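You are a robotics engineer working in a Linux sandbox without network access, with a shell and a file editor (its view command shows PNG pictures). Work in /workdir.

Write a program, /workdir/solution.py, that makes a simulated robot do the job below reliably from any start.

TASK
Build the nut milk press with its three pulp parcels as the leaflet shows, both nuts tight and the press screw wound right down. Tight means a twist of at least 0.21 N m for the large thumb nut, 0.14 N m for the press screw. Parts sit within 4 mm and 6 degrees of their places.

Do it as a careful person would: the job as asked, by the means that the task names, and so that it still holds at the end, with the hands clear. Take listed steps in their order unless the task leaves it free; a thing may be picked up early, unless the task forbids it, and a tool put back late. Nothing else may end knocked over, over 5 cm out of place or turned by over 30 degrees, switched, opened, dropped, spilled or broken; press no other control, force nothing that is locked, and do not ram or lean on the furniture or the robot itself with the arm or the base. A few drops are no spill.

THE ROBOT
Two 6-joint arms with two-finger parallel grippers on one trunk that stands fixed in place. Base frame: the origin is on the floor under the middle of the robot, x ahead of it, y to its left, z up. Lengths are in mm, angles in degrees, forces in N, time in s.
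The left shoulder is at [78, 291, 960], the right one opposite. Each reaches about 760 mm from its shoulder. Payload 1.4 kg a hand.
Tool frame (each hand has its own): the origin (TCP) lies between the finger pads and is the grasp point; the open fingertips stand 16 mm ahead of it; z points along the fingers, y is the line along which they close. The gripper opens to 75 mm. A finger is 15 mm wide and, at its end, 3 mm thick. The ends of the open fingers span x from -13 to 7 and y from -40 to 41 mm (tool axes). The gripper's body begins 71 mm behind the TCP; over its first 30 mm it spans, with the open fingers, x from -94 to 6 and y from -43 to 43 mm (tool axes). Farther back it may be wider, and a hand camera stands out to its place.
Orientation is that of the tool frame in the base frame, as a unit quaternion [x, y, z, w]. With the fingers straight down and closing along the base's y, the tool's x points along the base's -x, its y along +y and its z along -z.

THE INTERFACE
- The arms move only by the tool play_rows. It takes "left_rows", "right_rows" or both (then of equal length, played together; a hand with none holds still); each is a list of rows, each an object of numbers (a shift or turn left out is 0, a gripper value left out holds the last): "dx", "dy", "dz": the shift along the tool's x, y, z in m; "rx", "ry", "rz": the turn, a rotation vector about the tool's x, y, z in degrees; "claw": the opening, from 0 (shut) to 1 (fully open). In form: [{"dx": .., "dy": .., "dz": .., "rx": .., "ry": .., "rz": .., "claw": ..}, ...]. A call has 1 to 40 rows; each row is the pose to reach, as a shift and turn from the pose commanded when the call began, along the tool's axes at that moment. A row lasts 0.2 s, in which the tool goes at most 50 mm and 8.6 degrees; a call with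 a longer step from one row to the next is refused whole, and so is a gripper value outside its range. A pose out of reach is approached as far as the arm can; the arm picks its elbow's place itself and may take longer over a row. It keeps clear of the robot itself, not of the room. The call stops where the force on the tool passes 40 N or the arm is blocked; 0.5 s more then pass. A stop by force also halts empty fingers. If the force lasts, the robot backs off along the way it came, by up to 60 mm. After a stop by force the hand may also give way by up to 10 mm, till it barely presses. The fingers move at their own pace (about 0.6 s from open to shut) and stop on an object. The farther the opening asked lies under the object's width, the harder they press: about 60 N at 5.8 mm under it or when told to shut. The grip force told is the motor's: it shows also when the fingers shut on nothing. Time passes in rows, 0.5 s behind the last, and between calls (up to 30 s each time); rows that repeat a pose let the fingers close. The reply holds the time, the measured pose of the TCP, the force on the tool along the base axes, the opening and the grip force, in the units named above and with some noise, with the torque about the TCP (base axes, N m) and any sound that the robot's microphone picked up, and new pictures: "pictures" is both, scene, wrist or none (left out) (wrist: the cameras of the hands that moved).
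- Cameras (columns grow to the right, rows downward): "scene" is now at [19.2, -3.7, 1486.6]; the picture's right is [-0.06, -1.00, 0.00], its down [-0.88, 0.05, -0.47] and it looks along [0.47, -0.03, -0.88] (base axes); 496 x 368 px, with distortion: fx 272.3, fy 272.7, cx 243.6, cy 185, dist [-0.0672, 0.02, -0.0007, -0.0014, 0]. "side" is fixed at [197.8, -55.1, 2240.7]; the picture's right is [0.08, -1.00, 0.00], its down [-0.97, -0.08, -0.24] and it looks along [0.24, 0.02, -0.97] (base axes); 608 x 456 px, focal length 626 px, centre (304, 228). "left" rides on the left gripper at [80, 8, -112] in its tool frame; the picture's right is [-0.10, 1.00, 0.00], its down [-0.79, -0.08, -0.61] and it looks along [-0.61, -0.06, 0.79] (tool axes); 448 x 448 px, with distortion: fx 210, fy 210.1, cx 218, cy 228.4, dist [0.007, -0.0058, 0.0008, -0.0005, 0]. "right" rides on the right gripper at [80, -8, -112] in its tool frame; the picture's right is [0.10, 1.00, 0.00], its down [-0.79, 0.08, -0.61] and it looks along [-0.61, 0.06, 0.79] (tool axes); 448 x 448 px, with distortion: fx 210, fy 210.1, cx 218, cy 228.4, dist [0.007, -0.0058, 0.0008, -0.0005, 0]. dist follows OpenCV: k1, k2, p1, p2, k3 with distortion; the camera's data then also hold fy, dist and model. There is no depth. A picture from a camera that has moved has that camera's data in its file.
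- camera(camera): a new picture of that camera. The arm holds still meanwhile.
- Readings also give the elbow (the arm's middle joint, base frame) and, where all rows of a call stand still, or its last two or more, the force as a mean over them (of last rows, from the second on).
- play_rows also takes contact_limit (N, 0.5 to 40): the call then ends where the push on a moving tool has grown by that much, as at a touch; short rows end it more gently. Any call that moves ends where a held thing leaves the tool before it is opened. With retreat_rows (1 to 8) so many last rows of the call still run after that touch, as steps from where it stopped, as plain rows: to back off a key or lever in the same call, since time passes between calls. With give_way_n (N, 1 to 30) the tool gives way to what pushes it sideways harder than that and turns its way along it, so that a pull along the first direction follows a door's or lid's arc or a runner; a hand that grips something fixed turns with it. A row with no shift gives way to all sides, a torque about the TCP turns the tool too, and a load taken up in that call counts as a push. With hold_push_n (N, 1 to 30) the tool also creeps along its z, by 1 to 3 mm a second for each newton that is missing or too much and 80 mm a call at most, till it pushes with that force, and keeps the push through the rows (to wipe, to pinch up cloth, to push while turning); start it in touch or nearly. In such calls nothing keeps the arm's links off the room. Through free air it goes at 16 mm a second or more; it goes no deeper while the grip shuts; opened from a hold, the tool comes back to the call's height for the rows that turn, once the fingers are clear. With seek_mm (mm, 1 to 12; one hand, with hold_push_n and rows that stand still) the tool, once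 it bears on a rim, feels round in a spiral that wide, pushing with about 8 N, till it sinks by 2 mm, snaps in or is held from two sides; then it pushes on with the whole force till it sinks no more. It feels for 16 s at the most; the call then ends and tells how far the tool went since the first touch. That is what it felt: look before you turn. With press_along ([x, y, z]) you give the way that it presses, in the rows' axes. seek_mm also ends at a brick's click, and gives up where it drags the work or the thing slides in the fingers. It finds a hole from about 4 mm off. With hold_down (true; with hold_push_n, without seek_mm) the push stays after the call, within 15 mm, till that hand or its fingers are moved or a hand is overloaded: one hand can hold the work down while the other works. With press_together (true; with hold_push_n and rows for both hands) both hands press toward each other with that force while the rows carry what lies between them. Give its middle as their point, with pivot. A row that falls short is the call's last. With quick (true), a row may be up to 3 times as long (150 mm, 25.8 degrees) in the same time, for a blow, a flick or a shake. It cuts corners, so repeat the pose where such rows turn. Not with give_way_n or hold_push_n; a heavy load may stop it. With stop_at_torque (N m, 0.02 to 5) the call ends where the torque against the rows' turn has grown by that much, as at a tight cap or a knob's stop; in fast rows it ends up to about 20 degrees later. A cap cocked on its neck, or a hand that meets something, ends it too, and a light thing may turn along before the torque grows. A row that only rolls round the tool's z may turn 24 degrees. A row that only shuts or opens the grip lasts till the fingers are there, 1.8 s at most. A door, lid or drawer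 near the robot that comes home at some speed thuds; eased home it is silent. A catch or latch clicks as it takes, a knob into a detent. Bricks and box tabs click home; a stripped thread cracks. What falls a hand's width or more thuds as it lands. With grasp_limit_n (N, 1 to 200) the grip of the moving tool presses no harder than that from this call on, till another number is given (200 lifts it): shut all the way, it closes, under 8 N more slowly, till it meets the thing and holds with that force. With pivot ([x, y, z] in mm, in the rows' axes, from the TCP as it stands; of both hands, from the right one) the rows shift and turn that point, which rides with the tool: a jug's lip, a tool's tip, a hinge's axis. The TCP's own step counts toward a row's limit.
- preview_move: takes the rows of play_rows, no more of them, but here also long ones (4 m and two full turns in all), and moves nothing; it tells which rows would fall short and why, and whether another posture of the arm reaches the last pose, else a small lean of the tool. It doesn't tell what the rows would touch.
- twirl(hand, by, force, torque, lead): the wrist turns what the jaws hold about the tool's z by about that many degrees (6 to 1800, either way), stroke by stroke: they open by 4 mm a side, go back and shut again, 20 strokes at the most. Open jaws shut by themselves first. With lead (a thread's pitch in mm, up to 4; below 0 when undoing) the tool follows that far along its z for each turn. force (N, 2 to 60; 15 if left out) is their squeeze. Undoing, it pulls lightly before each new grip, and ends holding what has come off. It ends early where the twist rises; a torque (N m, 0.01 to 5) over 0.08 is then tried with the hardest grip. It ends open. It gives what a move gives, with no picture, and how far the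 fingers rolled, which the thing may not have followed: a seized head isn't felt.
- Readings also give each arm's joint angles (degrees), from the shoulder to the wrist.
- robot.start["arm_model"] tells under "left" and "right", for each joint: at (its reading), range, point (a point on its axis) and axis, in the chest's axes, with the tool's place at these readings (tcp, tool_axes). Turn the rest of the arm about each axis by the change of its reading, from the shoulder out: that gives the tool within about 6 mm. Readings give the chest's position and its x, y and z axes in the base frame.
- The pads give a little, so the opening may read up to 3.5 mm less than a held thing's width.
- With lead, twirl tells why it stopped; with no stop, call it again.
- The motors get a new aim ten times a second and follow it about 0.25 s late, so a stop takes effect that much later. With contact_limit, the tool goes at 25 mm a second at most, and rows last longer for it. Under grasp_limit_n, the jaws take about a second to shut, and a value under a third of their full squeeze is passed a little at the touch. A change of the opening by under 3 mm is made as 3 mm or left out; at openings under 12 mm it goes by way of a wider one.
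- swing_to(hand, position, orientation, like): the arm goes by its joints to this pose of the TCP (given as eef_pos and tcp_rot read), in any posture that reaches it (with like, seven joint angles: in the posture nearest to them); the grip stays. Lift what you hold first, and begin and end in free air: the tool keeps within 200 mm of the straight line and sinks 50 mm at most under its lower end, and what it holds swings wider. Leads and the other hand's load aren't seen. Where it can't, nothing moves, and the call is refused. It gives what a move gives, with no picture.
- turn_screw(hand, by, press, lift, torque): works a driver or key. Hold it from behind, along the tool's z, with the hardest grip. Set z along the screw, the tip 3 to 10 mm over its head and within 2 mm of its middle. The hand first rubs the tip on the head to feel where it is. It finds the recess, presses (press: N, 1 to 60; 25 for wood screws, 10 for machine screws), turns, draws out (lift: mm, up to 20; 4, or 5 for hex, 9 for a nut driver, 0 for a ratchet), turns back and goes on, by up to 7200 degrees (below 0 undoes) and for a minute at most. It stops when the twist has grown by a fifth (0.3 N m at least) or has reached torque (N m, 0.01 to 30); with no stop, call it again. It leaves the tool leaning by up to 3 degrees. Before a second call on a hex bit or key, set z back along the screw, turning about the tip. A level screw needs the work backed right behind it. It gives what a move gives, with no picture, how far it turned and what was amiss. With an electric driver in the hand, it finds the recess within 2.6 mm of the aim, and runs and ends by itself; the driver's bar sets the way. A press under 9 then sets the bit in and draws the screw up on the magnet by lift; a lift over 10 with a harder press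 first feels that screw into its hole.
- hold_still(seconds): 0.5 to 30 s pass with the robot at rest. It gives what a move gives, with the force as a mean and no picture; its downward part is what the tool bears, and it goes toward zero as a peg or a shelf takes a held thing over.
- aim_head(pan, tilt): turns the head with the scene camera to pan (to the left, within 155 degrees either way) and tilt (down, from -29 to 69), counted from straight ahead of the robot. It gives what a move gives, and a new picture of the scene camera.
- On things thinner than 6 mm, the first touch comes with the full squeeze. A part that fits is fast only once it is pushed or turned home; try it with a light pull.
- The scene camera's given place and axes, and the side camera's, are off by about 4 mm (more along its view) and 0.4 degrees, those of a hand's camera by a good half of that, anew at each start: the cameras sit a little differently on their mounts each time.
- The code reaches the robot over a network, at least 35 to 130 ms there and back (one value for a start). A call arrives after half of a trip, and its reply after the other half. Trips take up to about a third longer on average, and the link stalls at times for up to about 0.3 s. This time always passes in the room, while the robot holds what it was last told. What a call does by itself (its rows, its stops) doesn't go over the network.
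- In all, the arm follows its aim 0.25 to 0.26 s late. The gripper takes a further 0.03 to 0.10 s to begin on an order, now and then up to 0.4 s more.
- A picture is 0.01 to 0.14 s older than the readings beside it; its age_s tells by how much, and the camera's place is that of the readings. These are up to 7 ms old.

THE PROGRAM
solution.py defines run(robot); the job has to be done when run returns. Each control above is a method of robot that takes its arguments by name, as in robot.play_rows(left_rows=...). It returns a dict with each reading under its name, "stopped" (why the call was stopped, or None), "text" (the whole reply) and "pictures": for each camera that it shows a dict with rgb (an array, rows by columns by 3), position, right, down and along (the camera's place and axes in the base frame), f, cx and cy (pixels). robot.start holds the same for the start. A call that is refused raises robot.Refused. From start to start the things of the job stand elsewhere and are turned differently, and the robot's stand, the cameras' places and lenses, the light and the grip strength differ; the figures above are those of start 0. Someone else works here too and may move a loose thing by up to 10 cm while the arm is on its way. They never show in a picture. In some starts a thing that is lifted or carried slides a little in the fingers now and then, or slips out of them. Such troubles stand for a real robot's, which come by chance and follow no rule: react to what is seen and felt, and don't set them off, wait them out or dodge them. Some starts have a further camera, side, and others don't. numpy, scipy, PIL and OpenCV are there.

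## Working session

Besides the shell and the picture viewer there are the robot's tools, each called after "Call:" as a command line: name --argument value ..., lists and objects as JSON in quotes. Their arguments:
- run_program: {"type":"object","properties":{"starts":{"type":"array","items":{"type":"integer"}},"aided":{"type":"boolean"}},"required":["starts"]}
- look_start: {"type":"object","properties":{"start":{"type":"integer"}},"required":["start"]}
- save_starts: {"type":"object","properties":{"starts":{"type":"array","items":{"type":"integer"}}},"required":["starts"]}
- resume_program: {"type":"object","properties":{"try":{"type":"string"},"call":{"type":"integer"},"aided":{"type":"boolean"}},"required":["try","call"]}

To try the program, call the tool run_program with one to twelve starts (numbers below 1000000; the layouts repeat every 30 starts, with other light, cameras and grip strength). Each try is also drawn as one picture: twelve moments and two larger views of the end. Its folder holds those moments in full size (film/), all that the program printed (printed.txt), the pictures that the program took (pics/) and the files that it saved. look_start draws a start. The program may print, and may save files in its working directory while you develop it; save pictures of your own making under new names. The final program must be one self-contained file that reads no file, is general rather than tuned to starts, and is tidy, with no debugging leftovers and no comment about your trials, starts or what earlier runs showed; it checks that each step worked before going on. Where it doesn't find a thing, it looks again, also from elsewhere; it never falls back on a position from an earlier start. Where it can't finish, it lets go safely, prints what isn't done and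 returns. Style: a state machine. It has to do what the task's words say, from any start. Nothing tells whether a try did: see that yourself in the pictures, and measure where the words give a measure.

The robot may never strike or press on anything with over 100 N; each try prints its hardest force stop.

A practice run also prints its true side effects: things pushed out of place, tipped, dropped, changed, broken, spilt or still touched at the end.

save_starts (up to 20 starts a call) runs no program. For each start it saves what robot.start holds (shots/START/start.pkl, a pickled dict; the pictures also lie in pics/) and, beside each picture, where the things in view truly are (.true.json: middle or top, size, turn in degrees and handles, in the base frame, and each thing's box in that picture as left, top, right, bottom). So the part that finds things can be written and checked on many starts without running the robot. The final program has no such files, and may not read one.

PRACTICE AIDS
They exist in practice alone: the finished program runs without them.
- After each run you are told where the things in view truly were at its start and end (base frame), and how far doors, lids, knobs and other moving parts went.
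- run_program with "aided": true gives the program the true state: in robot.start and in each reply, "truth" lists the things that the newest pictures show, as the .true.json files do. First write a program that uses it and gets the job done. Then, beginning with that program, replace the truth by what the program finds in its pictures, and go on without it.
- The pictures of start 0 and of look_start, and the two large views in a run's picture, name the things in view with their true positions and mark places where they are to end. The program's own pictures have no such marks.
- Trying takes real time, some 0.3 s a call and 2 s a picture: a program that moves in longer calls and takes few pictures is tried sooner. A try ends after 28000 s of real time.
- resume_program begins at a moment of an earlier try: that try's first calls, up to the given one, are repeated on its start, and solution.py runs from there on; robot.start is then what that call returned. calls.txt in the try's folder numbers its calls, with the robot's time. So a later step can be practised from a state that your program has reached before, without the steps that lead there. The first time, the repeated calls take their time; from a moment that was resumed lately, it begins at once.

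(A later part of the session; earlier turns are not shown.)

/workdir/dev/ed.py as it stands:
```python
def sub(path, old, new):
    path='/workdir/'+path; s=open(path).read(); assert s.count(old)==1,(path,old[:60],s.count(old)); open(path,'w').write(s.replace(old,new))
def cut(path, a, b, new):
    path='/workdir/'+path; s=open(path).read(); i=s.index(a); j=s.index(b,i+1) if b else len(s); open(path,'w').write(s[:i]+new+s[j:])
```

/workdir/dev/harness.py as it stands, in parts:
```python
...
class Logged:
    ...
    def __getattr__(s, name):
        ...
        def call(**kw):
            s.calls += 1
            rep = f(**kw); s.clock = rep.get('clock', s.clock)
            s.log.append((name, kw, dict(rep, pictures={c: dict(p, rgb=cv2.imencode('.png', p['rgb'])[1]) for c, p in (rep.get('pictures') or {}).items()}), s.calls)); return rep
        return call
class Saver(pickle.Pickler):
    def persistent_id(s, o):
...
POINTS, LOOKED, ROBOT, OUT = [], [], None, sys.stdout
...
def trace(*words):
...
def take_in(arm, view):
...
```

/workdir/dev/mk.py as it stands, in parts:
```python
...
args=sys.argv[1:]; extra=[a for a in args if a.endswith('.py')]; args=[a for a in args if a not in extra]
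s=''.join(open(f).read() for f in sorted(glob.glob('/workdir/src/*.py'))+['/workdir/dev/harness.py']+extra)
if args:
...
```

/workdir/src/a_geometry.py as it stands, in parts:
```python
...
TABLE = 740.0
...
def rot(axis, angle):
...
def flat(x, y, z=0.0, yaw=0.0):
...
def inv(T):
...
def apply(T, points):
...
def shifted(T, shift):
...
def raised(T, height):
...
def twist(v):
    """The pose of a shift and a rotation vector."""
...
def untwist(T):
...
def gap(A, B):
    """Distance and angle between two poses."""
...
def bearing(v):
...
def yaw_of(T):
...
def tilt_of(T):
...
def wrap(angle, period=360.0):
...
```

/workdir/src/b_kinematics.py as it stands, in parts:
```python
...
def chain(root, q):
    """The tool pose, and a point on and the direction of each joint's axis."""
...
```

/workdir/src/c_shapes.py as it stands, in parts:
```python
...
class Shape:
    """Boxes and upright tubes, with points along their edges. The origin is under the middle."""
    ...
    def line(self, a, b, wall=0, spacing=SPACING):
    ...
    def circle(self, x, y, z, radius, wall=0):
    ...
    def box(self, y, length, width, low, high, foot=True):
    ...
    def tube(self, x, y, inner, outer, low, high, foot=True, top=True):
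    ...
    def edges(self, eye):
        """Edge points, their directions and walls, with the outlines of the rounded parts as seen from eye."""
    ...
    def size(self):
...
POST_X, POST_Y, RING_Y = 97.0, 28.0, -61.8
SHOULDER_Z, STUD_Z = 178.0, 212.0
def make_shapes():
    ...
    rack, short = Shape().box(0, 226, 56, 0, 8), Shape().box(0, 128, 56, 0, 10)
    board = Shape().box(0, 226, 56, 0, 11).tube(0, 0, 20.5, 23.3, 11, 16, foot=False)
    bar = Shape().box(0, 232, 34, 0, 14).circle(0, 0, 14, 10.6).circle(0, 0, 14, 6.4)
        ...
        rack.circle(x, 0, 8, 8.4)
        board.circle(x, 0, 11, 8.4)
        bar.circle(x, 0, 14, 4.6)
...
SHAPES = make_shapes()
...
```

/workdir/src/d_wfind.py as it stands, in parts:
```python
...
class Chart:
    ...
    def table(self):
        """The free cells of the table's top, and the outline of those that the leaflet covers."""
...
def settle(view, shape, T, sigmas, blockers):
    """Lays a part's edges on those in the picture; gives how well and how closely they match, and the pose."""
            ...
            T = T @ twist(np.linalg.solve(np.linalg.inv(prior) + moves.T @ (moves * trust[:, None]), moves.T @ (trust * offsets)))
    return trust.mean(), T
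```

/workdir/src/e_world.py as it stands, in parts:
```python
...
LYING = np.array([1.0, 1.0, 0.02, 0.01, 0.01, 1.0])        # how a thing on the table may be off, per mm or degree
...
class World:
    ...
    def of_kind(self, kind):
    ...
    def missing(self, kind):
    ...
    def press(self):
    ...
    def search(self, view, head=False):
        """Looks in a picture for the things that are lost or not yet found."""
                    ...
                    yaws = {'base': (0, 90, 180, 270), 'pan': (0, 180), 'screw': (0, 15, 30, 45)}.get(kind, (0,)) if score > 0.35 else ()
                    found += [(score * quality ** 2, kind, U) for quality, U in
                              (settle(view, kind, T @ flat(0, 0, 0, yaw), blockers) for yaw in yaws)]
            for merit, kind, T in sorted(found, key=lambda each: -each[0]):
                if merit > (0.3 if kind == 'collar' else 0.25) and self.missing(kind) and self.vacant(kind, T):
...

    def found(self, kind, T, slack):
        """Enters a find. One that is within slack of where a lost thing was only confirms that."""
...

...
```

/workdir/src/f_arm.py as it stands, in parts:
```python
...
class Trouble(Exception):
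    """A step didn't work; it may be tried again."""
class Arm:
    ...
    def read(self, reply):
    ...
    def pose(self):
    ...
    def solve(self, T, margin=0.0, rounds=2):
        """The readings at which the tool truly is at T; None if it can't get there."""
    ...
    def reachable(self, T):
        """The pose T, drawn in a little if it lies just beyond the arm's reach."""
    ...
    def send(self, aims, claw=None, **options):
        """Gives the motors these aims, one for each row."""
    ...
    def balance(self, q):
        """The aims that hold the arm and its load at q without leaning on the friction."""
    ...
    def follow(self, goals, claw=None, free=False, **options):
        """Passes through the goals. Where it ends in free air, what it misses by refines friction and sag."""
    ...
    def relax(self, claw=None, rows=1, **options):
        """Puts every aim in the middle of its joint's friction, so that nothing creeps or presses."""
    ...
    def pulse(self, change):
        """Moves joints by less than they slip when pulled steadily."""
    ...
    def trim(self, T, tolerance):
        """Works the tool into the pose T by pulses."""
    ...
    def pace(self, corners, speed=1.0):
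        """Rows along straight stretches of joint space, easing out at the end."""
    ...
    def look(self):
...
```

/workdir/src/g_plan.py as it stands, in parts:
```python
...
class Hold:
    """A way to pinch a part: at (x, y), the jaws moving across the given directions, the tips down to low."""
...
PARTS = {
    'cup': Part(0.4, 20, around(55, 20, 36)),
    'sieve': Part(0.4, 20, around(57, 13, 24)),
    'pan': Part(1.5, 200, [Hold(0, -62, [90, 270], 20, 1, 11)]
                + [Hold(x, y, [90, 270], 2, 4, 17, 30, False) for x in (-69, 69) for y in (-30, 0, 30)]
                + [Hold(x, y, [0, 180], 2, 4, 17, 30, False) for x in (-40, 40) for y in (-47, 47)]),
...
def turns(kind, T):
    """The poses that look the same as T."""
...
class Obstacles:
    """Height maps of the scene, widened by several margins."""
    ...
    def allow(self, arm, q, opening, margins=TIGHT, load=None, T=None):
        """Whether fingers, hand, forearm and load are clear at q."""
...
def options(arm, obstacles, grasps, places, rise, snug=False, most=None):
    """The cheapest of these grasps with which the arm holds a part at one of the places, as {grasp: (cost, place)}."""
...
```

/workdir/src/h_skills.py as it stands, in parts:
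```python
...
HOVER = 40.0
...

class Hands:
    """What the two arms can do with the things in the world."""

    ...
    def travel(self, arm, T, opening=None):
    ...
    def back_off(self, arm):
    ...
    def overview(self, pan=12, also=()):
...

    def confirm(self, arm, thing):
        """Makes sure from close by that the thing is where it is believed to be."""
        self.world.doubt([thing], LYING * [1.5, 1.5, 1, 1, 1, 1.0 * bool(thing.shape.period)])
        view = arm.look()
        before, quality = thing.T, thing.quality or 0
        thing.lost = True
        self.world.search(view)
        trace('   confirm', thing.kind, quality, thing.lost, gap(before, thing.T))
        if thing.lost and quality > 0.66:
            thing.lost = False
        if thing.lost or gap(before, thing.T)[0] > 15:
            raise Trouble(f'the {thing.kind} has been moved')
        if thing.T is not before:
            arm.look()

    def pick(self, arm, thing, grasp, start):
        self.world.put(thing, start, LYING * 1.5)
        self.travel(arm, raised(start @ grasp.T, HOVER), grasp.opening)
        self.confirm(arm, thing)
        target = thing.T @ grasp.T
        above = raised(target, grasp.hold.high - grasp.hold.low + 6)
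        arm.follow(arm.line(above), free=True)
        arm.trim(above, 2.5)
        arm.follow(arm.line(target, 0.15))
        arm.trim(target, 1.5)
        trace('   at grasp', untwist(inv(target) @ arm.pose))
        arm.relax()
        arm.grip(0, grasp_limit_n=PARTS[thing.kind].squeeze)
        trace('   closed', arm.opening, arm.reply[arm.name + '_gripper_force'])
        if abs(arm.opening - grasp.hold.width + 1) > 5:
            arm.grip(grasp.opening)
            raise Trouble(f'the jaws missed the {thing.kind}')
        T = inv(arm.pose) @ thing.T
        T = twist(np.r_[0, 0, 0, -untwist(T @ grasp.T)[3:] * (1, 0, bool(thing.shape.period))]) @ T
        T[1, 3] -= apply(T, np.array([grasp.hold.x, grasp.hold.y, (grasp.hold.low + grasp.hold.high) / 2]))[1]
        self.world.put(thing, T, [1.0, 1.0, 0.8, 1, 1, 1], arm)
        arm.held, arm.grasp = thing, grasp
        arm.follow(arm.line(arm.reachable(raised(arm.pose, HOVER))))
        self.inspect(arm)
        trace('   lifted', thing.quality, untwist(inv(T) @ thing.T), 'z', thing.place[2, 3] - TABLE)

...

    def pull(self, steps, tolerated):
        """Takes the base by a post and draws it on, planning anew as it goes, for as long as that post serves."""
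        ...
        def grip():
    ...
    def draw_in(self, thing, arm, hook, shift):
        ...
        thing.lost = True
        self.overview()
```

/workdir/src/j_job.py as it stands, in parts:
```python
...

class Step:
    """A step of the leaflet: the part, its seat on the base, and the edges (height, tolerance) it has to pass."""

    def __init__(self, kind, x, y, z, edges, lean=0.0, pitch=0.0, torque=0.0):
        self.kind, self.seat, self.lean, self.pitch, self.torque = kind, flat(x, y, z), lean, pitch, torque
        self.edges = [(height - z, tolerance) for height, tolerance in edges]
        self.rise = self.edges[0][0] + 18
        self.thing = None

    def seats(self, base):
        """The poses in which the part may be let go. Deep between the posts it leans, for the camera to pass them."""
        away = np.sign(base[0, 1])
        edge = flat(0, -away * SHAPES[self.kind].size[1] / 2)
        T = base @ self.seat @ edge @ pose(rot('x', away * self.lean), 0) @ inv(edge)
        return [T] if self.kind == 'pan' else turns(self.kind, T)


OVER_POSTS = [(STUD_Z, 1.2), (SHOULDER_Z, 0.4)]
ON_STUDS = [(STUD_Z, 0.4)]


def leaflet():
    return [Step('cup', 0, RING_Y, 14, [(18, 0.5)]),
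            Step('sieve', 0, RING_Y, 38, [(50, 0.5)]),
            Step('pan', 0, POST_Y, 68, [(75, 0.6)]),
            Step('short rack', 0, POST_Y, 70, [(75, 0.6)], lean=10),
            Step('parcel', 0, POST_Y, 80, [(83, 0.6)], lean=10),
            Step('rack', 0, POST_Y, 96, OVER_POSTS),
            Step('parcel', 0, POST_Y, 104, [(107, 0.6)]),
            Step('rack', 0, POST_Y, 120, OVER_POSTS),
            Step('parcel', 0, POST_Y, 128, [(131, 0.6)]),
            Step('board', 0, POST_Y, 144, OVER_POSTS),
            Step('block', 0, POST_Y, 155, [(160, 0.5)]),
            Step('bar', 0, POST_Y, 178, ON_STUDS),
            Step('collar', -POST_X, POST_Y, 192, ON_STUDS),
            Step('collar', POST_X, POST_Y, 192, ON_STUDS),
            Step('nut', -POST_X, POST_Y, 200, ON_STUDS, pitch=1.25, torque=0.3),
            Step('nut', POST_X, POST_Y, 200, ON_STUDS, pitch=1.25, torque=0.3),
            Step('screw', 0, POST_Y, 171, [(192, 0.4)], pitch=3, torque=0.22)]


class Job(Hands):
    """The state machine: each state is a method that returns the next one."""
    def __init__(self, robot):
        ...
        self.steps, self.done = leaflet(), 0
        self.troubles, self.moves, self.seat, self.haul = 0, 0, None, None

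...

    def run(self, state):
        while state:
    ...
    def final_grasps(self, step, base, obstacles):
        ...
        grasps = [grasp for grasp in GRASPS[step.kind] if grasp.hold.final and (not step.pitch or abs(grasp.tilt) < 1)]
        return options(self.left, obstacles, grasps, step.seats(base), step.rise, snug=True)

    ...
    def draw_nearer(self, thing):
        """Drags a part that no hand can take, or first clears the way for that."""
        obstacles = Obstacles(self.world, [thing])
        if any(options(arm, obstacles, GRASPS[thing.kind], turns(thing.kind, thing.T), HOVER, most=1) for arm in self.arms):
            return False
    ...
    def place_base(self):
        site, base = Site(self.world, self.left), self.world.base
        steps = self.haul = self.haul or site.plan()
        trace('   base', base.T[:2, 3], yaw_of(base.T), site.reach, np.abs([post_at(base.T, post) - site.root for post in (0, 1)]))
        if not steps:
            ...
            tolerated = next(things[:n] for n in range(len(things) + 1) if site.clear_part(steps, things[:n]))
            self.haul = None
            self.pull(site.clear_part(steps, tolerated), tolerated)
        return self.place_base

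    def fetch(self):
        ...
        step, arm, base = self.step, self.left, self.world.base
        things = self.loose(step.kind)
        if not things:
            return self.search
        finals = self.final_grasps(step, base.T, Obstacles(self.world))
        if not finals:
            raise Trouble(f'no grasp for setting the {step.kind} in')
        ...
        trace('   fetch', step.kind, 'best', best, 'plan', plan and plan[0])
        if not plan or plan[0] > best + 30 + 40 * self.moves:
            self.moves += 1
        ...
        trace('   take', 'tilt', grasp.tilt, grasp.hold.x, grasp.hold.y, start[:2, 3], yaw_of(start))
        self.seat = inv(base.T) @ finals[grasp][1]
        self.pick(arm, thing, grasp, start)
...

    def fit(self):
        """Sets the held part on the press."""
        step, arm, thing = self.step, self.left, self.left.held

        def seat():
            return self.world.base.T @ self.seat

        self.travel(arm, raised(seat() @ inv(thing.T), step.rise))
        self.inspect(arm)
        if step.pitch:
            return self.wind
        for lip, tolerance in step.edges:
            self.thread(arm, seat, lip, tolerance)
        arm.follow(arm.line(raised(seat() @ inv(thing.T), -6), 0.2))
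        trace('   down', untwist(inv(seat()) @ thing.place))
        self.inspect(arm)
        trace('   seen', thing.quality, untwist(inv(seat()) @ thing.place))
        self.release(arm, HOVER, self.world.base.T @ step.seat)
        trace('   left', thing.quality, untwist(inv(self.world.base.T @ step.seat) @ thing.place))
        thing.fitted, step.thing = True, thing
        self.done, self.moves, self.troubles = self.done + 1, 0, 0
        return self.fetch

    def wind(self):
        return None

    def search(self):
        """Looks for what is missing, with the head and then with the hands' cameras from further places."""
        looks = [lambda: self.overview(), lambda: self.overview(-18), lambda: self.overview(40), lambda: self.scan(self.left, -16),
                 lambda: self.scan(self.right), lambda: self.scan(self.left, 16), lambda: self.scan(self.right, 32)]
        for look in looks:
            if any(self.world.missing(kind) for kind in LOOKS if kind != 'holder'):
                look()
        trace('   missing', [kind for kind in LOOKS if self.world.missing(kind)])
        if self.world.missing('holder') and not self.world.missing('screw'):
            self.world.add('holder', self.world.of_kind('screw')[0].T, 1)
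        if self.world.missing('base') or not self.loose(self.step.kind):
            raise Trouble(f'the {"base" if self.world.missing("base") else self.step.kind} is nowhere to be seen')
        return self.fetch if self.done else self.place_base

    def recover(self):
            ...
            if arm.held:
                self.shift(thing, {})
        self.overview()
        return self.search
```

```bash
cd /workdir && cat > w/e.py <<'E'
exec(open('/workdir/dev/ed.py').read())
sub('src/d_wfind.py',"    return trust.mean(), T","    return trust.mean(), np.mean(trust * np.exp(-offsets ** 2)), T")
sub('src/e_world.py',"""                    found += [(score * quality ** 2, kind, U) for quality, U in
                              (settle(view, kind, T @ flat(0, 0, 0, yaw), blockers) for yaw in yaws)]
""","""                    sigmas = LYING * [5, 5, 0.5, 1, 1, 3] * (1.8 if kind == 'base' else 1)
                    found += [(score * quality ** 2, kind, U) for quality, _, U in
                              (settle(view, SHAPES[kind], T @ flat(0, 0, 0, yaw), sigmas, blockers) for yaw in yaws)]
""")
sub('src/e_world.py',"    def found(self, kind, T, slack):",'''    def refit(self, view, thing):
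        """Fits a thing afresh that may have shifted or tipped, starting from several leans."""
        sigmas, top = (3, 3, 3, 4, 4, 3), flat(0, 0, thing.shape.size[2])
        blockers = [(other.shape, other.place) for other in self.known if other is not thing]
        lean = min(7, 400 / thing.shape.size[0])
        fits = [settle(view, thing.shape, thing.T @ top @ twist(np.array([0, 0, 0, a, b, 0.0])) @ inv(top), sigmas, blockers)
                for a, b in ((0, 0), (7, 0), (-7, 0), (0, lean), (0, -lean))]
        self.put(thing, max(fits, key=lambda fit: fit[1])[2], np.full(6, 1.5))

    def found(self, kind, T, slack):''')
sub('src/c_shapes.py',"Shape().box(0, 226, 56, 0, 11).tube(0, 0, 20.5, 23.3, 11, 16, foot=False)","Shape().box(0, 226, 56, 0, 11.5).tube(0, 0, 20.5, 23.3, 11.5, 16, foot=False)")
sub('src/c_shapes.py',"board.circle(x, 0, 11, 8.4)","board.circle(x, 0, 11.5, 8.4)")
sub('src/g_plan.py',"Hold(0, -62, [90, 270], 20, 1, 11)","Hold(0, -67, [90, 270], 20, 1, 11)")
cut('src/h_skills.py','    def confirm(','    def pull(','''    def confirm(self, arm, thing):
        """Makes sure from close by that the thing is where it is believed to be."""
        self.world.doubt([thing], LYING * [1.5, 1.5, 1, 1, 1, 1.0 * bool(thing.shape.period)])
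        view = arm.look()
        before, quality = thing.T, thing.quality or 0
        thing.lost = True
        self.world.search(view)
        trace('   confirm', thing.kind, quality, thing.lost, gap(before, thing.T)[0])
        if thing.lost and quality > 0.66:
            thing.lost = False
        if thing.lost or gap(before, thing.T)[0] > 15:
            raise Trouble(f'the {thing.kind} has been moved')
        if thing.T is not before:
            arm.look()

    def pick(self, arm, thing, grasp, start):
        thing.T = start
        self.travel(arm, raised(start @ grasp.T, HOVER), grasp.opening)
        if thing.fitted:
            self.examine(arm, thing)
        else:
            self.world.put(thing, start, LYING * 1.5)
            self.confirm(arm, thing)
        target = thing.T @ grasp.T
        above = raised(target, grasp.hold.high - grasp.hold.low + 6)
        arm.follow(arm.line(above), free=True)
        arm.trim(above, 2.5)
        arm.follow(arm.line(target, 0.15))
        arm.trim(target, 1.5)
        trace('   at grasp', untwist(inv(target) @ arm.pose))
        arm.relax()
        arm.grip(0, grasp_limit_n=PARTS[thing.kind].squeeze)
        trace('   closed', arm.opening, arm.reply[arm.name + '_gripper_force'])
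        if abs(arm.opening - grasp.hold.width + 1) > 5:
            arm.grip(grasp.opening)
            raise Trouble(f'the jaws missed the {thing.kind}')
        T = inv(arm.pose) @ thing.T
        T = twist(np.r_[0, 0, 0, -untwist(T @ grasp.T)[3:] * (1, 0, bool(thing.shape.period))]) @ T
        T[1, 3] -= apply(T, np.array([grasp.hold.x, grasp.hold.y, (grasp.hold.low + grasp.hold.high) / 2]))[1]
        self.world.put(thing, T, [1.0, 1.0, 0.8, 1, 1, 1], arm)
        arm.held, arm.grasp = thing, grasp
        arm.follow(arm.line(arm.reachable(raised(arm.pose, HOVER))))
        if thing.fitted:
            thing.fitted = False
            self.back_off(arm)
        self.inspect(arm)
        trace('   lifted', thing.quality, untwist(inv(T) @ thing.T), 'z', thing.place[2, 3] - TABLE)

    def inspect(self, arm, view=None):
        """Sees how the held thing lies in the fingers; it may have slid there."""
        thing = arm.held
        if view is None:
            arm.relax()
            view = arm.view()
        for slide in (0.5, 3, 7):
            self.world.doubt([thing], np.array([1, 0.2, 1, 0.3, 1.2, 0.3]) * slide, np.eye(4))
            arm.take_in(view)
            if (thing.quality or 0) > 0.66:
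                break
            trace('     poor', thing.quality)

    def sight_press(self, arm, shift):
        """Takes a picture over the press, which may have been shifted by some millimetres, and finds it in that."""
        base, held = self.world.base, arm.held
        arm.relax()
        view = arm.view()
        if held:
            self.world.doubt([held], np.array([1, 0.2, 1, 0.3, 1.2, 0.3]) * 0.5, np.eye(4))
        for doubt in (shift, 6, 15):
            self.world.doubt(self.world.press, LYING * [doubt, doubt, 1, 1, 1, doubt / 4])
            arm.take_in(view)
            if (base.quality or 0) > 0.7:
                break
            trace('     poor base', base.quality)
        if (base.quality or 0) < 0.55:
            base.lost = True
            raise Trouble('the base is not where it was')
        if held and (held.quality or 0) < 0.66:
            self.inspect(arm, view)
        return view

    def examine(self, arm, thing):
        """Sees how a part lies on the press."""
        view = self.sight_press(arm, 1)
        self.world.refit(view, thing)
        return arm.take_in(view)

    def release(self, arm, rise, ground):
        """Lets the held thing go onto the level surface that passes through the pose ground."""
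        thing, grasp = arm.held, arm.grasp
        obstacles = Obstacles(self.world)
        opening = next((w for w in np.arange(grasp.opening, grasp.hold.width + 9, -3) if obstacles.allow(arm, arm.q, w)), grasp.hold.width + 9)
        self.world.put(thing, levelled(thing.place, ground), np.full(6, 1.2))
        arm.held = None
        arm.relax()
        arm.grip(opening)
        arm.follow(arm.line(arm.reachable(raised(arm.pose, 12)), 0.2))
        arm.follow(arm.line(arm.reachable(raised(arm.pose, rise - 12))), grasp.opening)

    def put(self, arm, target):
        """Sets the held thing down on the table."""
        thing = arm.held

        def over(height):
            return arm.reachable(raised(target @ inv(thing.T), height))

        self.travel(arm, over(HOVER))
        self.inspect(arm)
        arm.follow(arm.line(over(6)), free=True)
        arm.follow(arm.line(over(-6), 0.15))
        trace('   put', untwist(inv(target) @ thing.place))
        self.release(arm, HOVER, target)
        arm.look()
        self.world.put(thing, levelled(thing.T, target), LYING * 1.5)

    def correction(self, arm, target):
        """Turns of the shoulder and the wrist that would bring the held thing's origin and heading to the target."""
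        place, oblong = arm.held.place, arm.held.shape.period >= 180
        _, points, axes = chain(arm.root, arm.q)
        J = np.vstack([np.radians(np.cross(axes, place[:3, 3] - points)).T, axes[:, 2]])
        miss = np.r_[target[:3, 3] - place[:3, 3], wrap(yaw_of(target) - yaw_of(place))]
        joints = [1, 3, 4, 5] if oblong else [1, 3, 4]
        change = np.zeros(6)
        change[joints] = np.linalg.solve(J[:len(joints), joints], miss[:len(joints)])
        wrist = J[:, 3:] @ change[3:]
        return change, np.hypot(*wrist[:2]) + abs(np.radians(wrist[3])) * arm.held.shape.size[0] / 2 * oblong

    def align(self, arm, target, tolerance):
        """Trims the wrist until lowering the shoulder alone would land the held thing on the target."""
        misses = []
        for _ in range(8):
            change, miss = self.correction(arm, target)
            misses.append(miss)
            if miss < tolerance:
                break
            arm.pulse(change * (0, 0, 0, 1, 1, 1))
        trace('     align', np.array(misses))

    def land(self, arm, target, tolerance, depth):
        """Lowers the held thing through the pose that target() gives and on by depth; tells how far it got."""
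        thing = arm.held
        arm.follow(arm.line(raised(target() @ inv(thing.T), 5), 0.25), free=True)
        for _ in range(2):
            self.sight_press(arm, 0.5)
            trace('   hover', thing.quality, self.world.base.quality, untwist(inv(target()) @ thing.place))
            self.align(arm, target(), tolerance)
        change = self.correction(arm, raised(target(), -depth))[0] * (0, 1, 0, 0, 0, 0)
        arm.follow([arm.q + change * share for share in (0.1, 0.25, 0.45, 0.7, 1)])
        heights = apply(inv(target()) @ thing.place, thing.shape.corners * (1, 1, 0))[:, 2]
        trace('   lowered', untwist(inv(target()) @ thing.place), 'proud', heights.max())
        return min(-heights.mean(), 3 - heights.max())

    def thread(self, arm, seat, lip, tolerance):
        """Gets the held thing past an edge that is lip above the pose seat(), aiming a little aside when it catches."""
        for attempt in range(9):
            aside = rot('z', 137 * attempt)[:, 0] * 0.45 * np.sqrt(max(0, attempt - 1)) + (0, 0, lip)
            if self.land(arm, lambda: shifted(seat(), aside), tolerance, min(lip, 8) + 3) > min(lip / 2, 3.5):
                return
        raise Trouble(f'the {arm.held.kind} does not go in')

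    def stroke(self, arm, axis, start, end, sink=0.0):
        """The joint angles along a roll round the upright axis, clockwise from one angle to the other."""
        shares = np.linspace(0, 1, int(abs(end - start) / 10) + 2)
        poses = [about(arm, raised(axis, -sink * share), start + (end - start) * share) @ arm.grasp.T for share in shares]
        goals = [arm.solve(arm.reachable(T)) for T in poses]
        if any(q is None for q in goals):
            raise Trouble(f'the {arm.name} arm can\\'t turn the part there')
        return goals

''')
sub('src/h_skills.py','class Hands:','''def levelled(T, ground):
    """The pose T laid flat on the level surface that passes through the pose ground."""
    local = inv(ground) @ T
    return ground @ flat(*local[:2, 3], 0, yaw_of(local))


def about(arm, T, roll):
    """The upright pose at T's place that is turned clockwise by roll from the arm's heading."""
    return flat(*T[:3, 3], bearing(T[:3, 3] - arm.root) - roll)


class Hands:''')
cut('src/j_job.py','class Step:','class Job(','''class Step:
    """A step of the leaflet: the part, its seat on the base, and the edges (height, tolerance) it has to pass."""

    def __init__(self, kind, x, y, z, edges, lean=0.0, beyond=0.0, pitch=0.0, torque=0.0):
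        self.kind, self.seat, self.pitch, self.torque = kind, flat(x, y, z), pitch, torque
        self.lean, self.beyond = lean, beyond      # it goes in near edge first, aimed so far beyond its seat
        self.edges = [(height - z, tolerance) for height, tolerance in edges]
        self.rise = self.edges[0][0] + 18
        self.thing = None

    def seats(self, arm, base):
        """The poses in which the part may be let go."""
        if self.pitch:
            return [about(arm, base @ self.seat, -STROKE / 2)]
        away = np.sign(base[0, 1])
        edge = flat(0, -away * SHAPES[self.kind].size[1] / 2)
        T = base @ self.seat @ flat(0, away * self.beyond) @ edge @ pose(rot('x', away * self.lean), 0) @ inv(edge)
        return [T] if self.kind == 'pan' else turns(self.kind, T)


STROKE = 180.0
OVER_POSTS = [(STUD_Z, 1.2), (SHOULDER_Z, 0.4)]
ON_STUDS = [(STUD_Z, 0.4)]


def leaflet():
    return [Step('cup', 0, RING_Y, 14, [(19.4, 0.5)], lean=6, beyond=1.5),
            Step('sieve', 0, RING_Y, 38, [(50, 0.5)]),
            Step('pan', 0, POST_Y + 0.5, 68, [(77, 0.6)]),
            Step('short rack', 0, POST_Y, 72, [(77, 0.6)], lean=10),
            Step('parcel', 0, POST_Y, 82, [(83, 0.6)], lean=10),
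            Step('rack', 0, POST_Y, 98, OVER_POSTS),
            Step('parcel', 0, POST_Y, 106, [(107, 0.6)]),
            Step('rack', 0, POST_Y, 122, OVER_POSTS),
            Step('parcel', 0, POST_Y, 130, [(131, 0.6)]),
            Step('board', 0, POST_Y, 146, OVER_POSTS),
            Step('block', 0, POST_Y, 157.5, [(162, 0.5)]),
            Step('bar', 0, POST_Y, 178, ON_STUDS),
            Step('collar', -POST_X, POST_Y, 192, ON_STUDS),
            Step('collar', POST_X, POST_Y, 192, ON_STUDS),
            Step('nut', -POST_X, POST_Y, 200, ON_STUDS, pitch=1.25, torque=0.3),
            Step('nut', POST_X, POST_Y, 200, ON_STUDS, pitch=1.25, torque=0.3),
            Step('screw', 0, POST_Y, 173.5, [(192, 0.4)], pitch=3, torque=0.22)]


''')
sub('src/j_job.py',"step.seats(base), step.rise","step.seats(self.left, base), step.rise")
sub('src/j_job.py','''        obstacles = Obstacles(self.world, [thing])
        if any(options(''','''        obstacles = Obstacles(self.world, [thing])
        if thing.kind == 'holder' or any(options(''')
sub('src/j_job.py',"""        things = self.loose(step.kind)
        if not things:
            return self.search
        finals = self.final_grasps(step, base.T, Obstacles(self.world))
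""","""        misplaced = step.thing and step.thing.fitted
        things = [step.thing] if misplaced else self.loose(step.kind)
        if not things:
            return self.search
        finals = self.final_grasps(step, base.T, Obstacles(self.world, things[:bool(misplaced)]))
""")
sub('src/j_job.py',"if not plan or plan[0] > best + 30 + 40 * self.moves:","if not plan or plan[0] > best + 20 + 20 * self.moves and not misplaced:")
cut('src/j_job.py','    def fit(self):','    def search(self):','''    def fit(self):
        """Sets the held part on the press."""
        step, arm, thing = self.step, self.left, self.left.held
        self.travel(arm, raised(self.seat() @ inv(thing.T), step.rise))
        self.sight_press(arm, 4)
        step.thing = thing
        if step.pitch:
            return self.wind
        for lip, tolerance in step.edges:
            self.thread(arm, self.seat, lip, tolerance)
        if lip > 8:
            arm.follow(arm.line(raised(self.seat() @ inv(thing.T), -5), 0.2))
            trace('   down', untwist(inv(self.seat()) @ thing.place))
        self.sight_press(arm, 0.5)
        trace('   seen', thing.quality, untwist(inv(self.seat()) @ thing.place))
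        self.release(arm, HOVER, self.world.base.T @ step.seat)
        thing.fitted = True
        return self.check

    def check(self):
        """Goes on if the part that was let go sits in its place; else it is fetched again."""
        step, arm, thing = self.step, self.left, self.step.thing
        view = self.examine(arm, thing)
        seat = self.world.base.T @ step.seat
        off = inv(seat) @ thing.T
        trace('   left', thing.quality, off[:3, 3], tilt_of(off))
        if (thing.quality or 0) < 0.55 or abs(off[2, 3] - 0.7) > 2.8 or tilt_of(off) > (7 if thing.kind == 'parcel' else 4.5):
            raise Trouble(f'the {thing.kind} does not sit')
        self.world.put(thing, levelled(thing.T, seat), (1.5, 1.5, 0.4, 0.5, 0.5, 1.5))
        arm.take_in(view)
        off = inv(self.world.base.T @ step.seat) @ thing.T
        turn = wrap(yaw_of(off), thing.shape.period) if thing.shape.period else 0
        trace('   level', thing.quality, off[:3, 3], turn)
        if np.hypot(*off[:2, 3]) > 3 or abs(turn) > 4:
            raise Trouble(f'the {thing.kind} sits askew')
        return self.advance

    def advance(self):
        self.done, self.moves, self.troubles = self.done + 1, 0, 0
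        return self.fetch if self.done < len(self.steps) else None

    def wind(self):
        return None

''')
sub('src/j_job.py',"self.troubles, self.moves, self.seat, self.haul = 0, 0, None, None","self.troubles, self.moves, self.aimed_at, self.haul = 0, 0, None, None")
sub('src/j_job.py',"self.seat = inv(base.T) @ finals[grasp][1]","self.aimed_at = inv(base.T) @ finals[grasp][1]")
sub('src/j_job.py',"    def run(self, state):",'''    def seat(self):
        """Where the held part is to go, by the newest sight of the base."""
        return self.world.base.T @ self.aimed_at

    def run(self, state):''')
sub('src/j_job.py',"if self.world.missing('base') or not self.loose(self.step.kind):","if self.world.missing('base') or not (self.loose(self.step.kind) or self.step.thing and self.step.thing.fitted):")
E
python w/e.py; grep -n "settle" src/*.py | cut -c1-120; sed -n '/def plan(self, post/,/def in_the_way/p' src/i_haul.py; sed -n '/^class Sweep/,/def last_cost/p' src/i_haul.py; sed -n '/def advance(self, nodes/,/def plan/p' src/i_haul.py
```

```text
src/d_wfind.py:126:def settle(view, shape, T, sigmas, blockers):
src/e_world.py:99:                              (settle(view, SHAPES[kind], T @ flat(0, 0, 0, yaw), sigmas, blockers) fo
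src/e_world.py:109:        fits = [settle(view, thing.shape, thing.T @ top @ twist(np.array([0, 0, 0, a, b, 0.0])) @ inv
    def plan(self, post=-1):
        """A* over the base's poses; gives the steps, each as the post drawn and the pose reached."""
        nodes = np.array([(*planar(self.world.base.T), post, 0, 0, -1)],
                         [('place', complex), ('turn', complex), ('post', int), ('hits', int), ('cost', float), ('parent', int)])
        waiting, seen = np.array([0]), np.full((80, 120, 64, 2), np.inf)
        best, best_cost = 0, self.last_cost(nodes['place'], nodes['turn'])[0]
        while len(waiting):
            bound = nodes['cost'][waiting] + np.maximum(np.abs(nodes['place'][waiting] - self.root) - 330, 0) / 100
            if bound.min() + 0.3 > best_cost:
                break
            now, waiting = waiting[bound < bound.min() + 0.3], waiting[bound >= bound.min() + 0.3]
            new = self.advance(nodes[now], now)
            new = new[np.argsort(new['cost'])]
            keys = np.ravel_multi_index(np.int32([new['place'].real / 16, new['place'].imag / 16 + 60, np.angle(new['turn']) * 10 + 32,
                                                  new['post']]), seen.shape, mode='clip')
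            keys, first = np.unique(keys, return_index=True)
            better = new['cost'][first] < seen.flat[keys] - 0.3
            new = new[first[better]]
            seen.flat[keys[better]] = new['cost']
            total = new['cost'] + self.last_cost(new['place'], new['turn'])
            if len(new) and total.min() < best_cost:
                best, best_cost = len(nodes) + total.argmin(), total.min()
            nodes, waiting = np.concatenate([nodes, new]), np.r_[waiting, len(nodes) + np.arange(len(new))]
        if self.last_cost(nodes['place'][[best]], nodes['turn'][[best]]) > 20:
            raise Trouble('no way to bring the base within reach')
        steps = []
        while best:
            steps.insert(0, (nodes['post'][best], on_table(nodes['place'][best], nodes['turn'][best])))
            best = nodes['parent'][best]
        return steps

    def in_the_way(self, steps):
class Sweep:
    """Tells, by one bit for each, which other things a sliding thing comes within a margin of."""

    def __init__(self, world, thing, margin):
        self.outline = thing.shape.outline
        self.things = [other for other in world.known if other is not thing and other not in world.press]
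        self.bits = np.zeros(Chart.CELLS, np.int32)
        place, turn = planar(thing.T)
        for i, other in enumerate(self.things):
            room = distances(~covered([other.shape.footprint(other.T)]))
            self.bits |= (room < np.clip(room[cells(place + turn * self.outline)].min() - 4, -1, margin)) << i

    def cells(self, places, turns):
        return cells(places[:, None] + turns[:, None] * self.outline)

    def hits(self, cells):
        return np.bitwise_or.reduce(self.bits[cells], axis=1)

    def each(self, hits):
        return (hits[:, None] >> np.arange(len(self.things))) & 1

    def touched(self, poses):
        """The things that are met at these poses, each with the number of the first such pose."""
        hits = self.each(self.hits(self.cells(*np.array([planar(T) for T in poses]).T)))
        return dict(sorted(((thing, hit.argmax()) for thing, hit in zip(self.things, hits.T) if hit.any()), key=lambda item: item[1]))


class Site:
    """Plans how the left arm draws the base by its posts to where it can work on it."""
    POST, STEP = (a.ravel() for a in np.meshgrid([0, 1], np.r_[40 * 1j ** (np.arange(12) / 3), 18 * 1j ** (np.arange(6) / 1.5)]))

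    def __init__(self, world, arm):
        self.world, self.root = world, complex(*arm.root[:2])
        self.sweep, self.wide = Sweep(world, world.base, 12), Sweep(world, world.base, 26)
        self.blocked = ~world.table & (Chart.GRID[:, 0] > 500).reshape(Chart.CELLS)
        kinds = np.array([thing.kind for thing in self.sweep.things])
        self.holder, self.delicate = kinds == 'holder', (kinds == 'holder') | (kinds == 'screw')
        self.reach = max(r for r in range(300, 400, 2) if r == 300 or arm.solve(arm.station(r, 10, TABLE + STUD_Z + 25)) is not None)
        self.prices = np.array([2.5 if thing.kind == 'screw' else 0.5 + thing.shape.size[0] / 300
                                + max(0, abs(planar(thing.T)[0] - self.root) - 500) / 100 for thing in self.sweep.things])

    def last_cost(self, place, turn):
    def advance(self, nodes, numbers):
        """The nodes that follow by one step."""
        old = np.repeat(nodes, len(self.POST))
        new, step = old.copy(), np.tile(self.STEP, len(nodes))
        new['post'], new['parent'] = np.tile(self.POST, len(nodes)), np.repeat(numbers, len(self.POST))
        new['place'], new['turn'] = place, turn = slide(old['place'], old['turn'], POSTS[new['post']], step)
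        post, outline = place + turn * POSTS[new['post']], self.sweep.cells(place, turn)
        new['hits'] |= self.sweep.hits(outline)
        hit, reach = self.sweep.each(new['hits'] & ~old['hits']), np.abs(post - self.root)
        new['cost'] += (np.abs(step) / 150 + 0.03 + (new['post'] != old['post']) + 1.5 * np.abs(turn - old['turn']) + hit @ self.prices
                        + 0.4 * self.wide.each(self.wide.hits(outline)) @ self.delicate + np.maximum(reach - 620, 0) / 40)
        return new[(hit @ self.holder == 0) & (reach > 325) & (post.imag < self.world.wall - 130) & ~self.blocked[outline].any(1)
                   & (self.brink(place, turn) < np.maximum(20, self.brink(old['place'], old['turn'])))
                   & ((turn / planar(self.world.base.T)[1]).real > 0.3)]

    def plan(self, post=-1):
```

```bash
cd /workdir && cat > w/e.py <<'E'
exec(open('/workdir/dev/ed.py').read())
sub('src/j_job.py',"if thing.kind == 'holder' or any(options(","if any(options(")
sub('src/j_job.py',"""        steps = self.haul = self.haul or site.plan()
""","""        if not self.haul or any(thing.kind == 'holder' for thing in site.in_the_way(self.haul)):
            self.haul = site.plan()
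        steps = self.haul
""")
sub('src/h_skills.py',"            base.lost = True\n","")
sub('src/j_job.py',"""        self.haul = None
        for arm in self.arms:""","""        self.haul = None
        unsure = [base for base in self.world.of_kind('base') if (base.quality or 1) < 0.55]
        for arm in self.arms:""")
sub('src/j_job.py',"""        self.overview()
        return self.search""" + "\n" if False else """                self.shift(thing, {})
        self.overview()""","""                self.shift(thing, {})
        self.overview(also=unsure)""")
sub('dev/harness.py',"            s.calls += 1\n            rep = f(**kw); s.clock = rep.get('clock', s.clock)\n","""            s.calls += 1
            rep = f(**kw); s.clock = rep.get('clock', s.clock)
            odd = {k: v for k, v in rep.items() if k not in s.start and k not in ('text', 'pictures', 'stopped') and 'mean' not in k}
            if odd and OUT is not sys.stdout: print('     ~', s.calls, str(odd)[:260], file=OUT)
""")
E
python w/e.py; cat > dev/t_wind.py <<'E'


def wind(self):
    step, arm, thing = self.step, self.left, self.left.held
    lip = step.edges[0][0]
    self.land(arm, lambda: raised(self.seat(), lip), 0.4, 5)
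    self.sight_press(arm, 0.5)
    def tell(word):
        r = arm.reply
        trace('  ', word, 'call', ROBOT.calls, thing.quality, (inv(self.seat()) @ thing.place)[:3, 3], tilt_of(thing.place), 'lag', arm.aim - arm.q, 'F', r['left_force'], r['left_wrist_torque'], r['left_opening'], r['left_gripper_force'])
    tell('landed')
    grasp = arm.grasp
    for n in range(STROKES):
        axis = flat(*self.seat()[:2, 3], thing.place[2, 3])
        if n == 0: axis = raised(axis, -1)
        try:
            arm.follow(arm.pace([arm.q] + self.stroke(arm, axis, -90, 90, 1.5)), **(dict(stop_at_torque=0.15) if n > 1 else {}))
            stopped = False
        except Trouble as t:
            trace('   stop', t, arm.q); stopped = True
        tell(f'stroke {n}')
        self.sight_press(arm, 0.5); tell('  seen')
        if stopped:
            arm.grip(0, grasp_limit_n=40)
            for extra in (1.5, 2.5, 3.0, 3.0):
                arm.send([arm.balance(arm.q) + (0, 0, 0, 0, 0, extra)] * 3); tell(f'  tight {extra} q5 {arm.q[5]:.1f}')
        z = thing.place[2, 3]
        self.world.put(thing, flat(*self.seat()[:2, 3], z, yaw_of(thing.place)), (0.5, 0.5, 1.5, 1, 1, 3))
        arm.held, thing.fitted = None, True
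        arm.relax()
        arm.grip(grasp.opening + 4)
        axis = flat(*self.seat()[:2, 3], z)
        if stopped or n == STROKES - 1: break
        arm.follow(arm.pace([arm.q] + self.stroke(arm, axis, 90, -90)), free=True)
        self.examine(arm, thing); tell('  free')
        target = about(arm, flat(*self.seat()[:2, 3], thing.T[2, 3]), -90) @ grasp.T
        arm.trim(target, 1.5)
        arm.relax()
        arm.grip(0, grasp_limit_n=15)
        self.world.put(thing, inv(arm.pose) @ thing.T, np.ones(6), arm); arm.held, thing.fitted = thing, False
    arm.follow(arm.line(arm.reachable(raised(arm.pose, 40))))
    self.examine(arm, thing); tell('  end')
    return self.advance
Job.wind = wind
STROKES = 12
_leaflet = leaflet
def leaflet(): return [s for i, s in enumerate(_leaflet()) if i >= 11]
E
python dev/mk.py dev/t_wind.py; cat dev/sim.py | head -60
```

```text
"""Logistics without physics: python dev/sim.py START..."""
exec(open('/workdir/dev/load.py').read())
import os
class Fake(Job):
    def park(s, arm): arm.q=inverse(arm.root, arm.station(230, 75, 1030, 10))
    def travel(s, arm, T, opening=None):
        goal=arm.solve(T)
        if goal is None: raise Trouble('out of reach')
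        s.park(s.right if arm is s.left else s.left); route(arm, Obstacles(s.world), goal, opening or arm.opening); arm.q=goal; arm.opening=opening or arm.opening
    def pick(s, arm, thing, grasp, start):
        thing.T=start; s.travel(arm, raised(start @ grasp.T, HOVER), grasp.opening); thing.T=inv(grasp.T); thing.arm=arm; arm.held=thing; arm.grasp=grasp; arm.opening=grasp.hold.width; s.count+=1
    def put(s, arm, target):
        t=arm.held; s.travel(arm, raised(target @ inv(t.T), HOVER)); t.T=target; t.arm=arm.held=None
    def pull(s, steps, tolerated):
        print('    grip', list(t.kind for t in tolerated), choose_post_grip(s.world, s.left, steps[0][0], first_leg(steps))); s.park(s.left); s.count+=1
        if len(s.shots)==1:
            for _,T in steps: s.shots[0]=draw(s.world,T,s.shots[0])
        s.world.base.T=first_leg(steps)[-1]; s.shots.append(draw(s.world))
    def draw_in(s, thing, arm, hook, shift):
        _,_,_,poses,_=choose_drag(s.world, s.arms, thing); print('    DRAG', thing.kind, arm.name, 180-tilt_of(hook), shift); thing.T=poses[-1]; s.count+=1
    def fit(s):
        arm=s.left; t=arm.held; T=s.world.base.T@s.seat; s.travel(arm, raised(T@inv(t.T), s.step.rise)); arm.q=arm.solve(raised(T@inv(t.T), min(HOVER,s.step.rise)))
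        t.T=s.world.base.T@s.step.seat; t.arm=arm.held=None; t.fitted=True; s.done+=1; s.moves=0
        return s.fetch if s.done<17 and s.count<60 and s.done<int(os.environ.get('UPTO',17)) else None
    def run(s,state):
        while state and s.count<60:
            try: state=state()
            except Trouble as e: print('TROUBLE',e); pickle.dump([(t.kind,t.place,t.fitted) for t in s.world.things],open(f'/workdir/w/fail_{st}.pkl','wb')); traceback.print_exc(limit=-3,file=sys.stdout); break
def draw(W,T=None,old=None,k=.28):
    im=np.full((int(800*k),int(1400*k),3),255,np.uint8); f=lambda p:np.int32(np.c_[(900-p[:,1])*k,(950-p[:,0])*k])
    if T is not None: return cv2.polylines(old,[f(W.base.shape.footprint(T))],True,(0,200,255))
    p=f(Chart.GRID[W.table.ravel()]); ok=(p>=0).all(1)&(p<im.shape[1::-1]).all(1); im[p[ok,1],p[ok,0]]=225
    for y in (300,-300): cv2.circle(im,tuple(f(np.array([[60,y]]))[0]),int(476*k),(150,150,255))
    for t in W.known:
        if not t.arm: cv2.polylines(im,[f(t.shape.footprint(t.T))],True,dict(screw=(255,0,0),holder=(0,160,0),base=(0,0,255)).get(t.kind,(0,0,0)))
    return im
if __name__=='__main__':
    ims=[]
    for st in map(int,sys.argv[1:]):
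        class R: start=pickle.load(open(f'/workdir/shots/{st%30}/start.pkl','rb')); Refused=KeyError
        J=Fake(R); things,J.world.table,J.world.leaflet,J.world.near_edge,J.world.wall=pickle.load(open(f'/workdir/w/world_{st}.pkl','rb')); J.count=0
        for kind,T in things: J.world.add(kind,T,1)
        for kind,T in truth(st):
            if J.world.missing(kind) and J.world.vacant(kind,T): J.world.add(kind,T,1)
        if J.world.missing('holder'): J.world.add('holder',J.world.of_kind('screw')[0].T,1)
        for a in J.arms: J.park(a)
        J.shots=[draw(J.world)]; t0=time.time(); print('=====',st,[k for k in LOOKS if J.world.missing(k)]); J.run(J.place_base); print('RESULT',st,'done',J.done,'actions',J.count,'time',round(time.time()-t0))
        for im in (J.shots[0],J.shots[min(1,len(J.shots)-1)],draw(J.world)): cv2.putText(im,str(st),(5,20),0,.6,(0,0,0)); ims.append(im)
    grid(ims,3,f'/workdir/w/sim{sys.argv[1]}.png')
```

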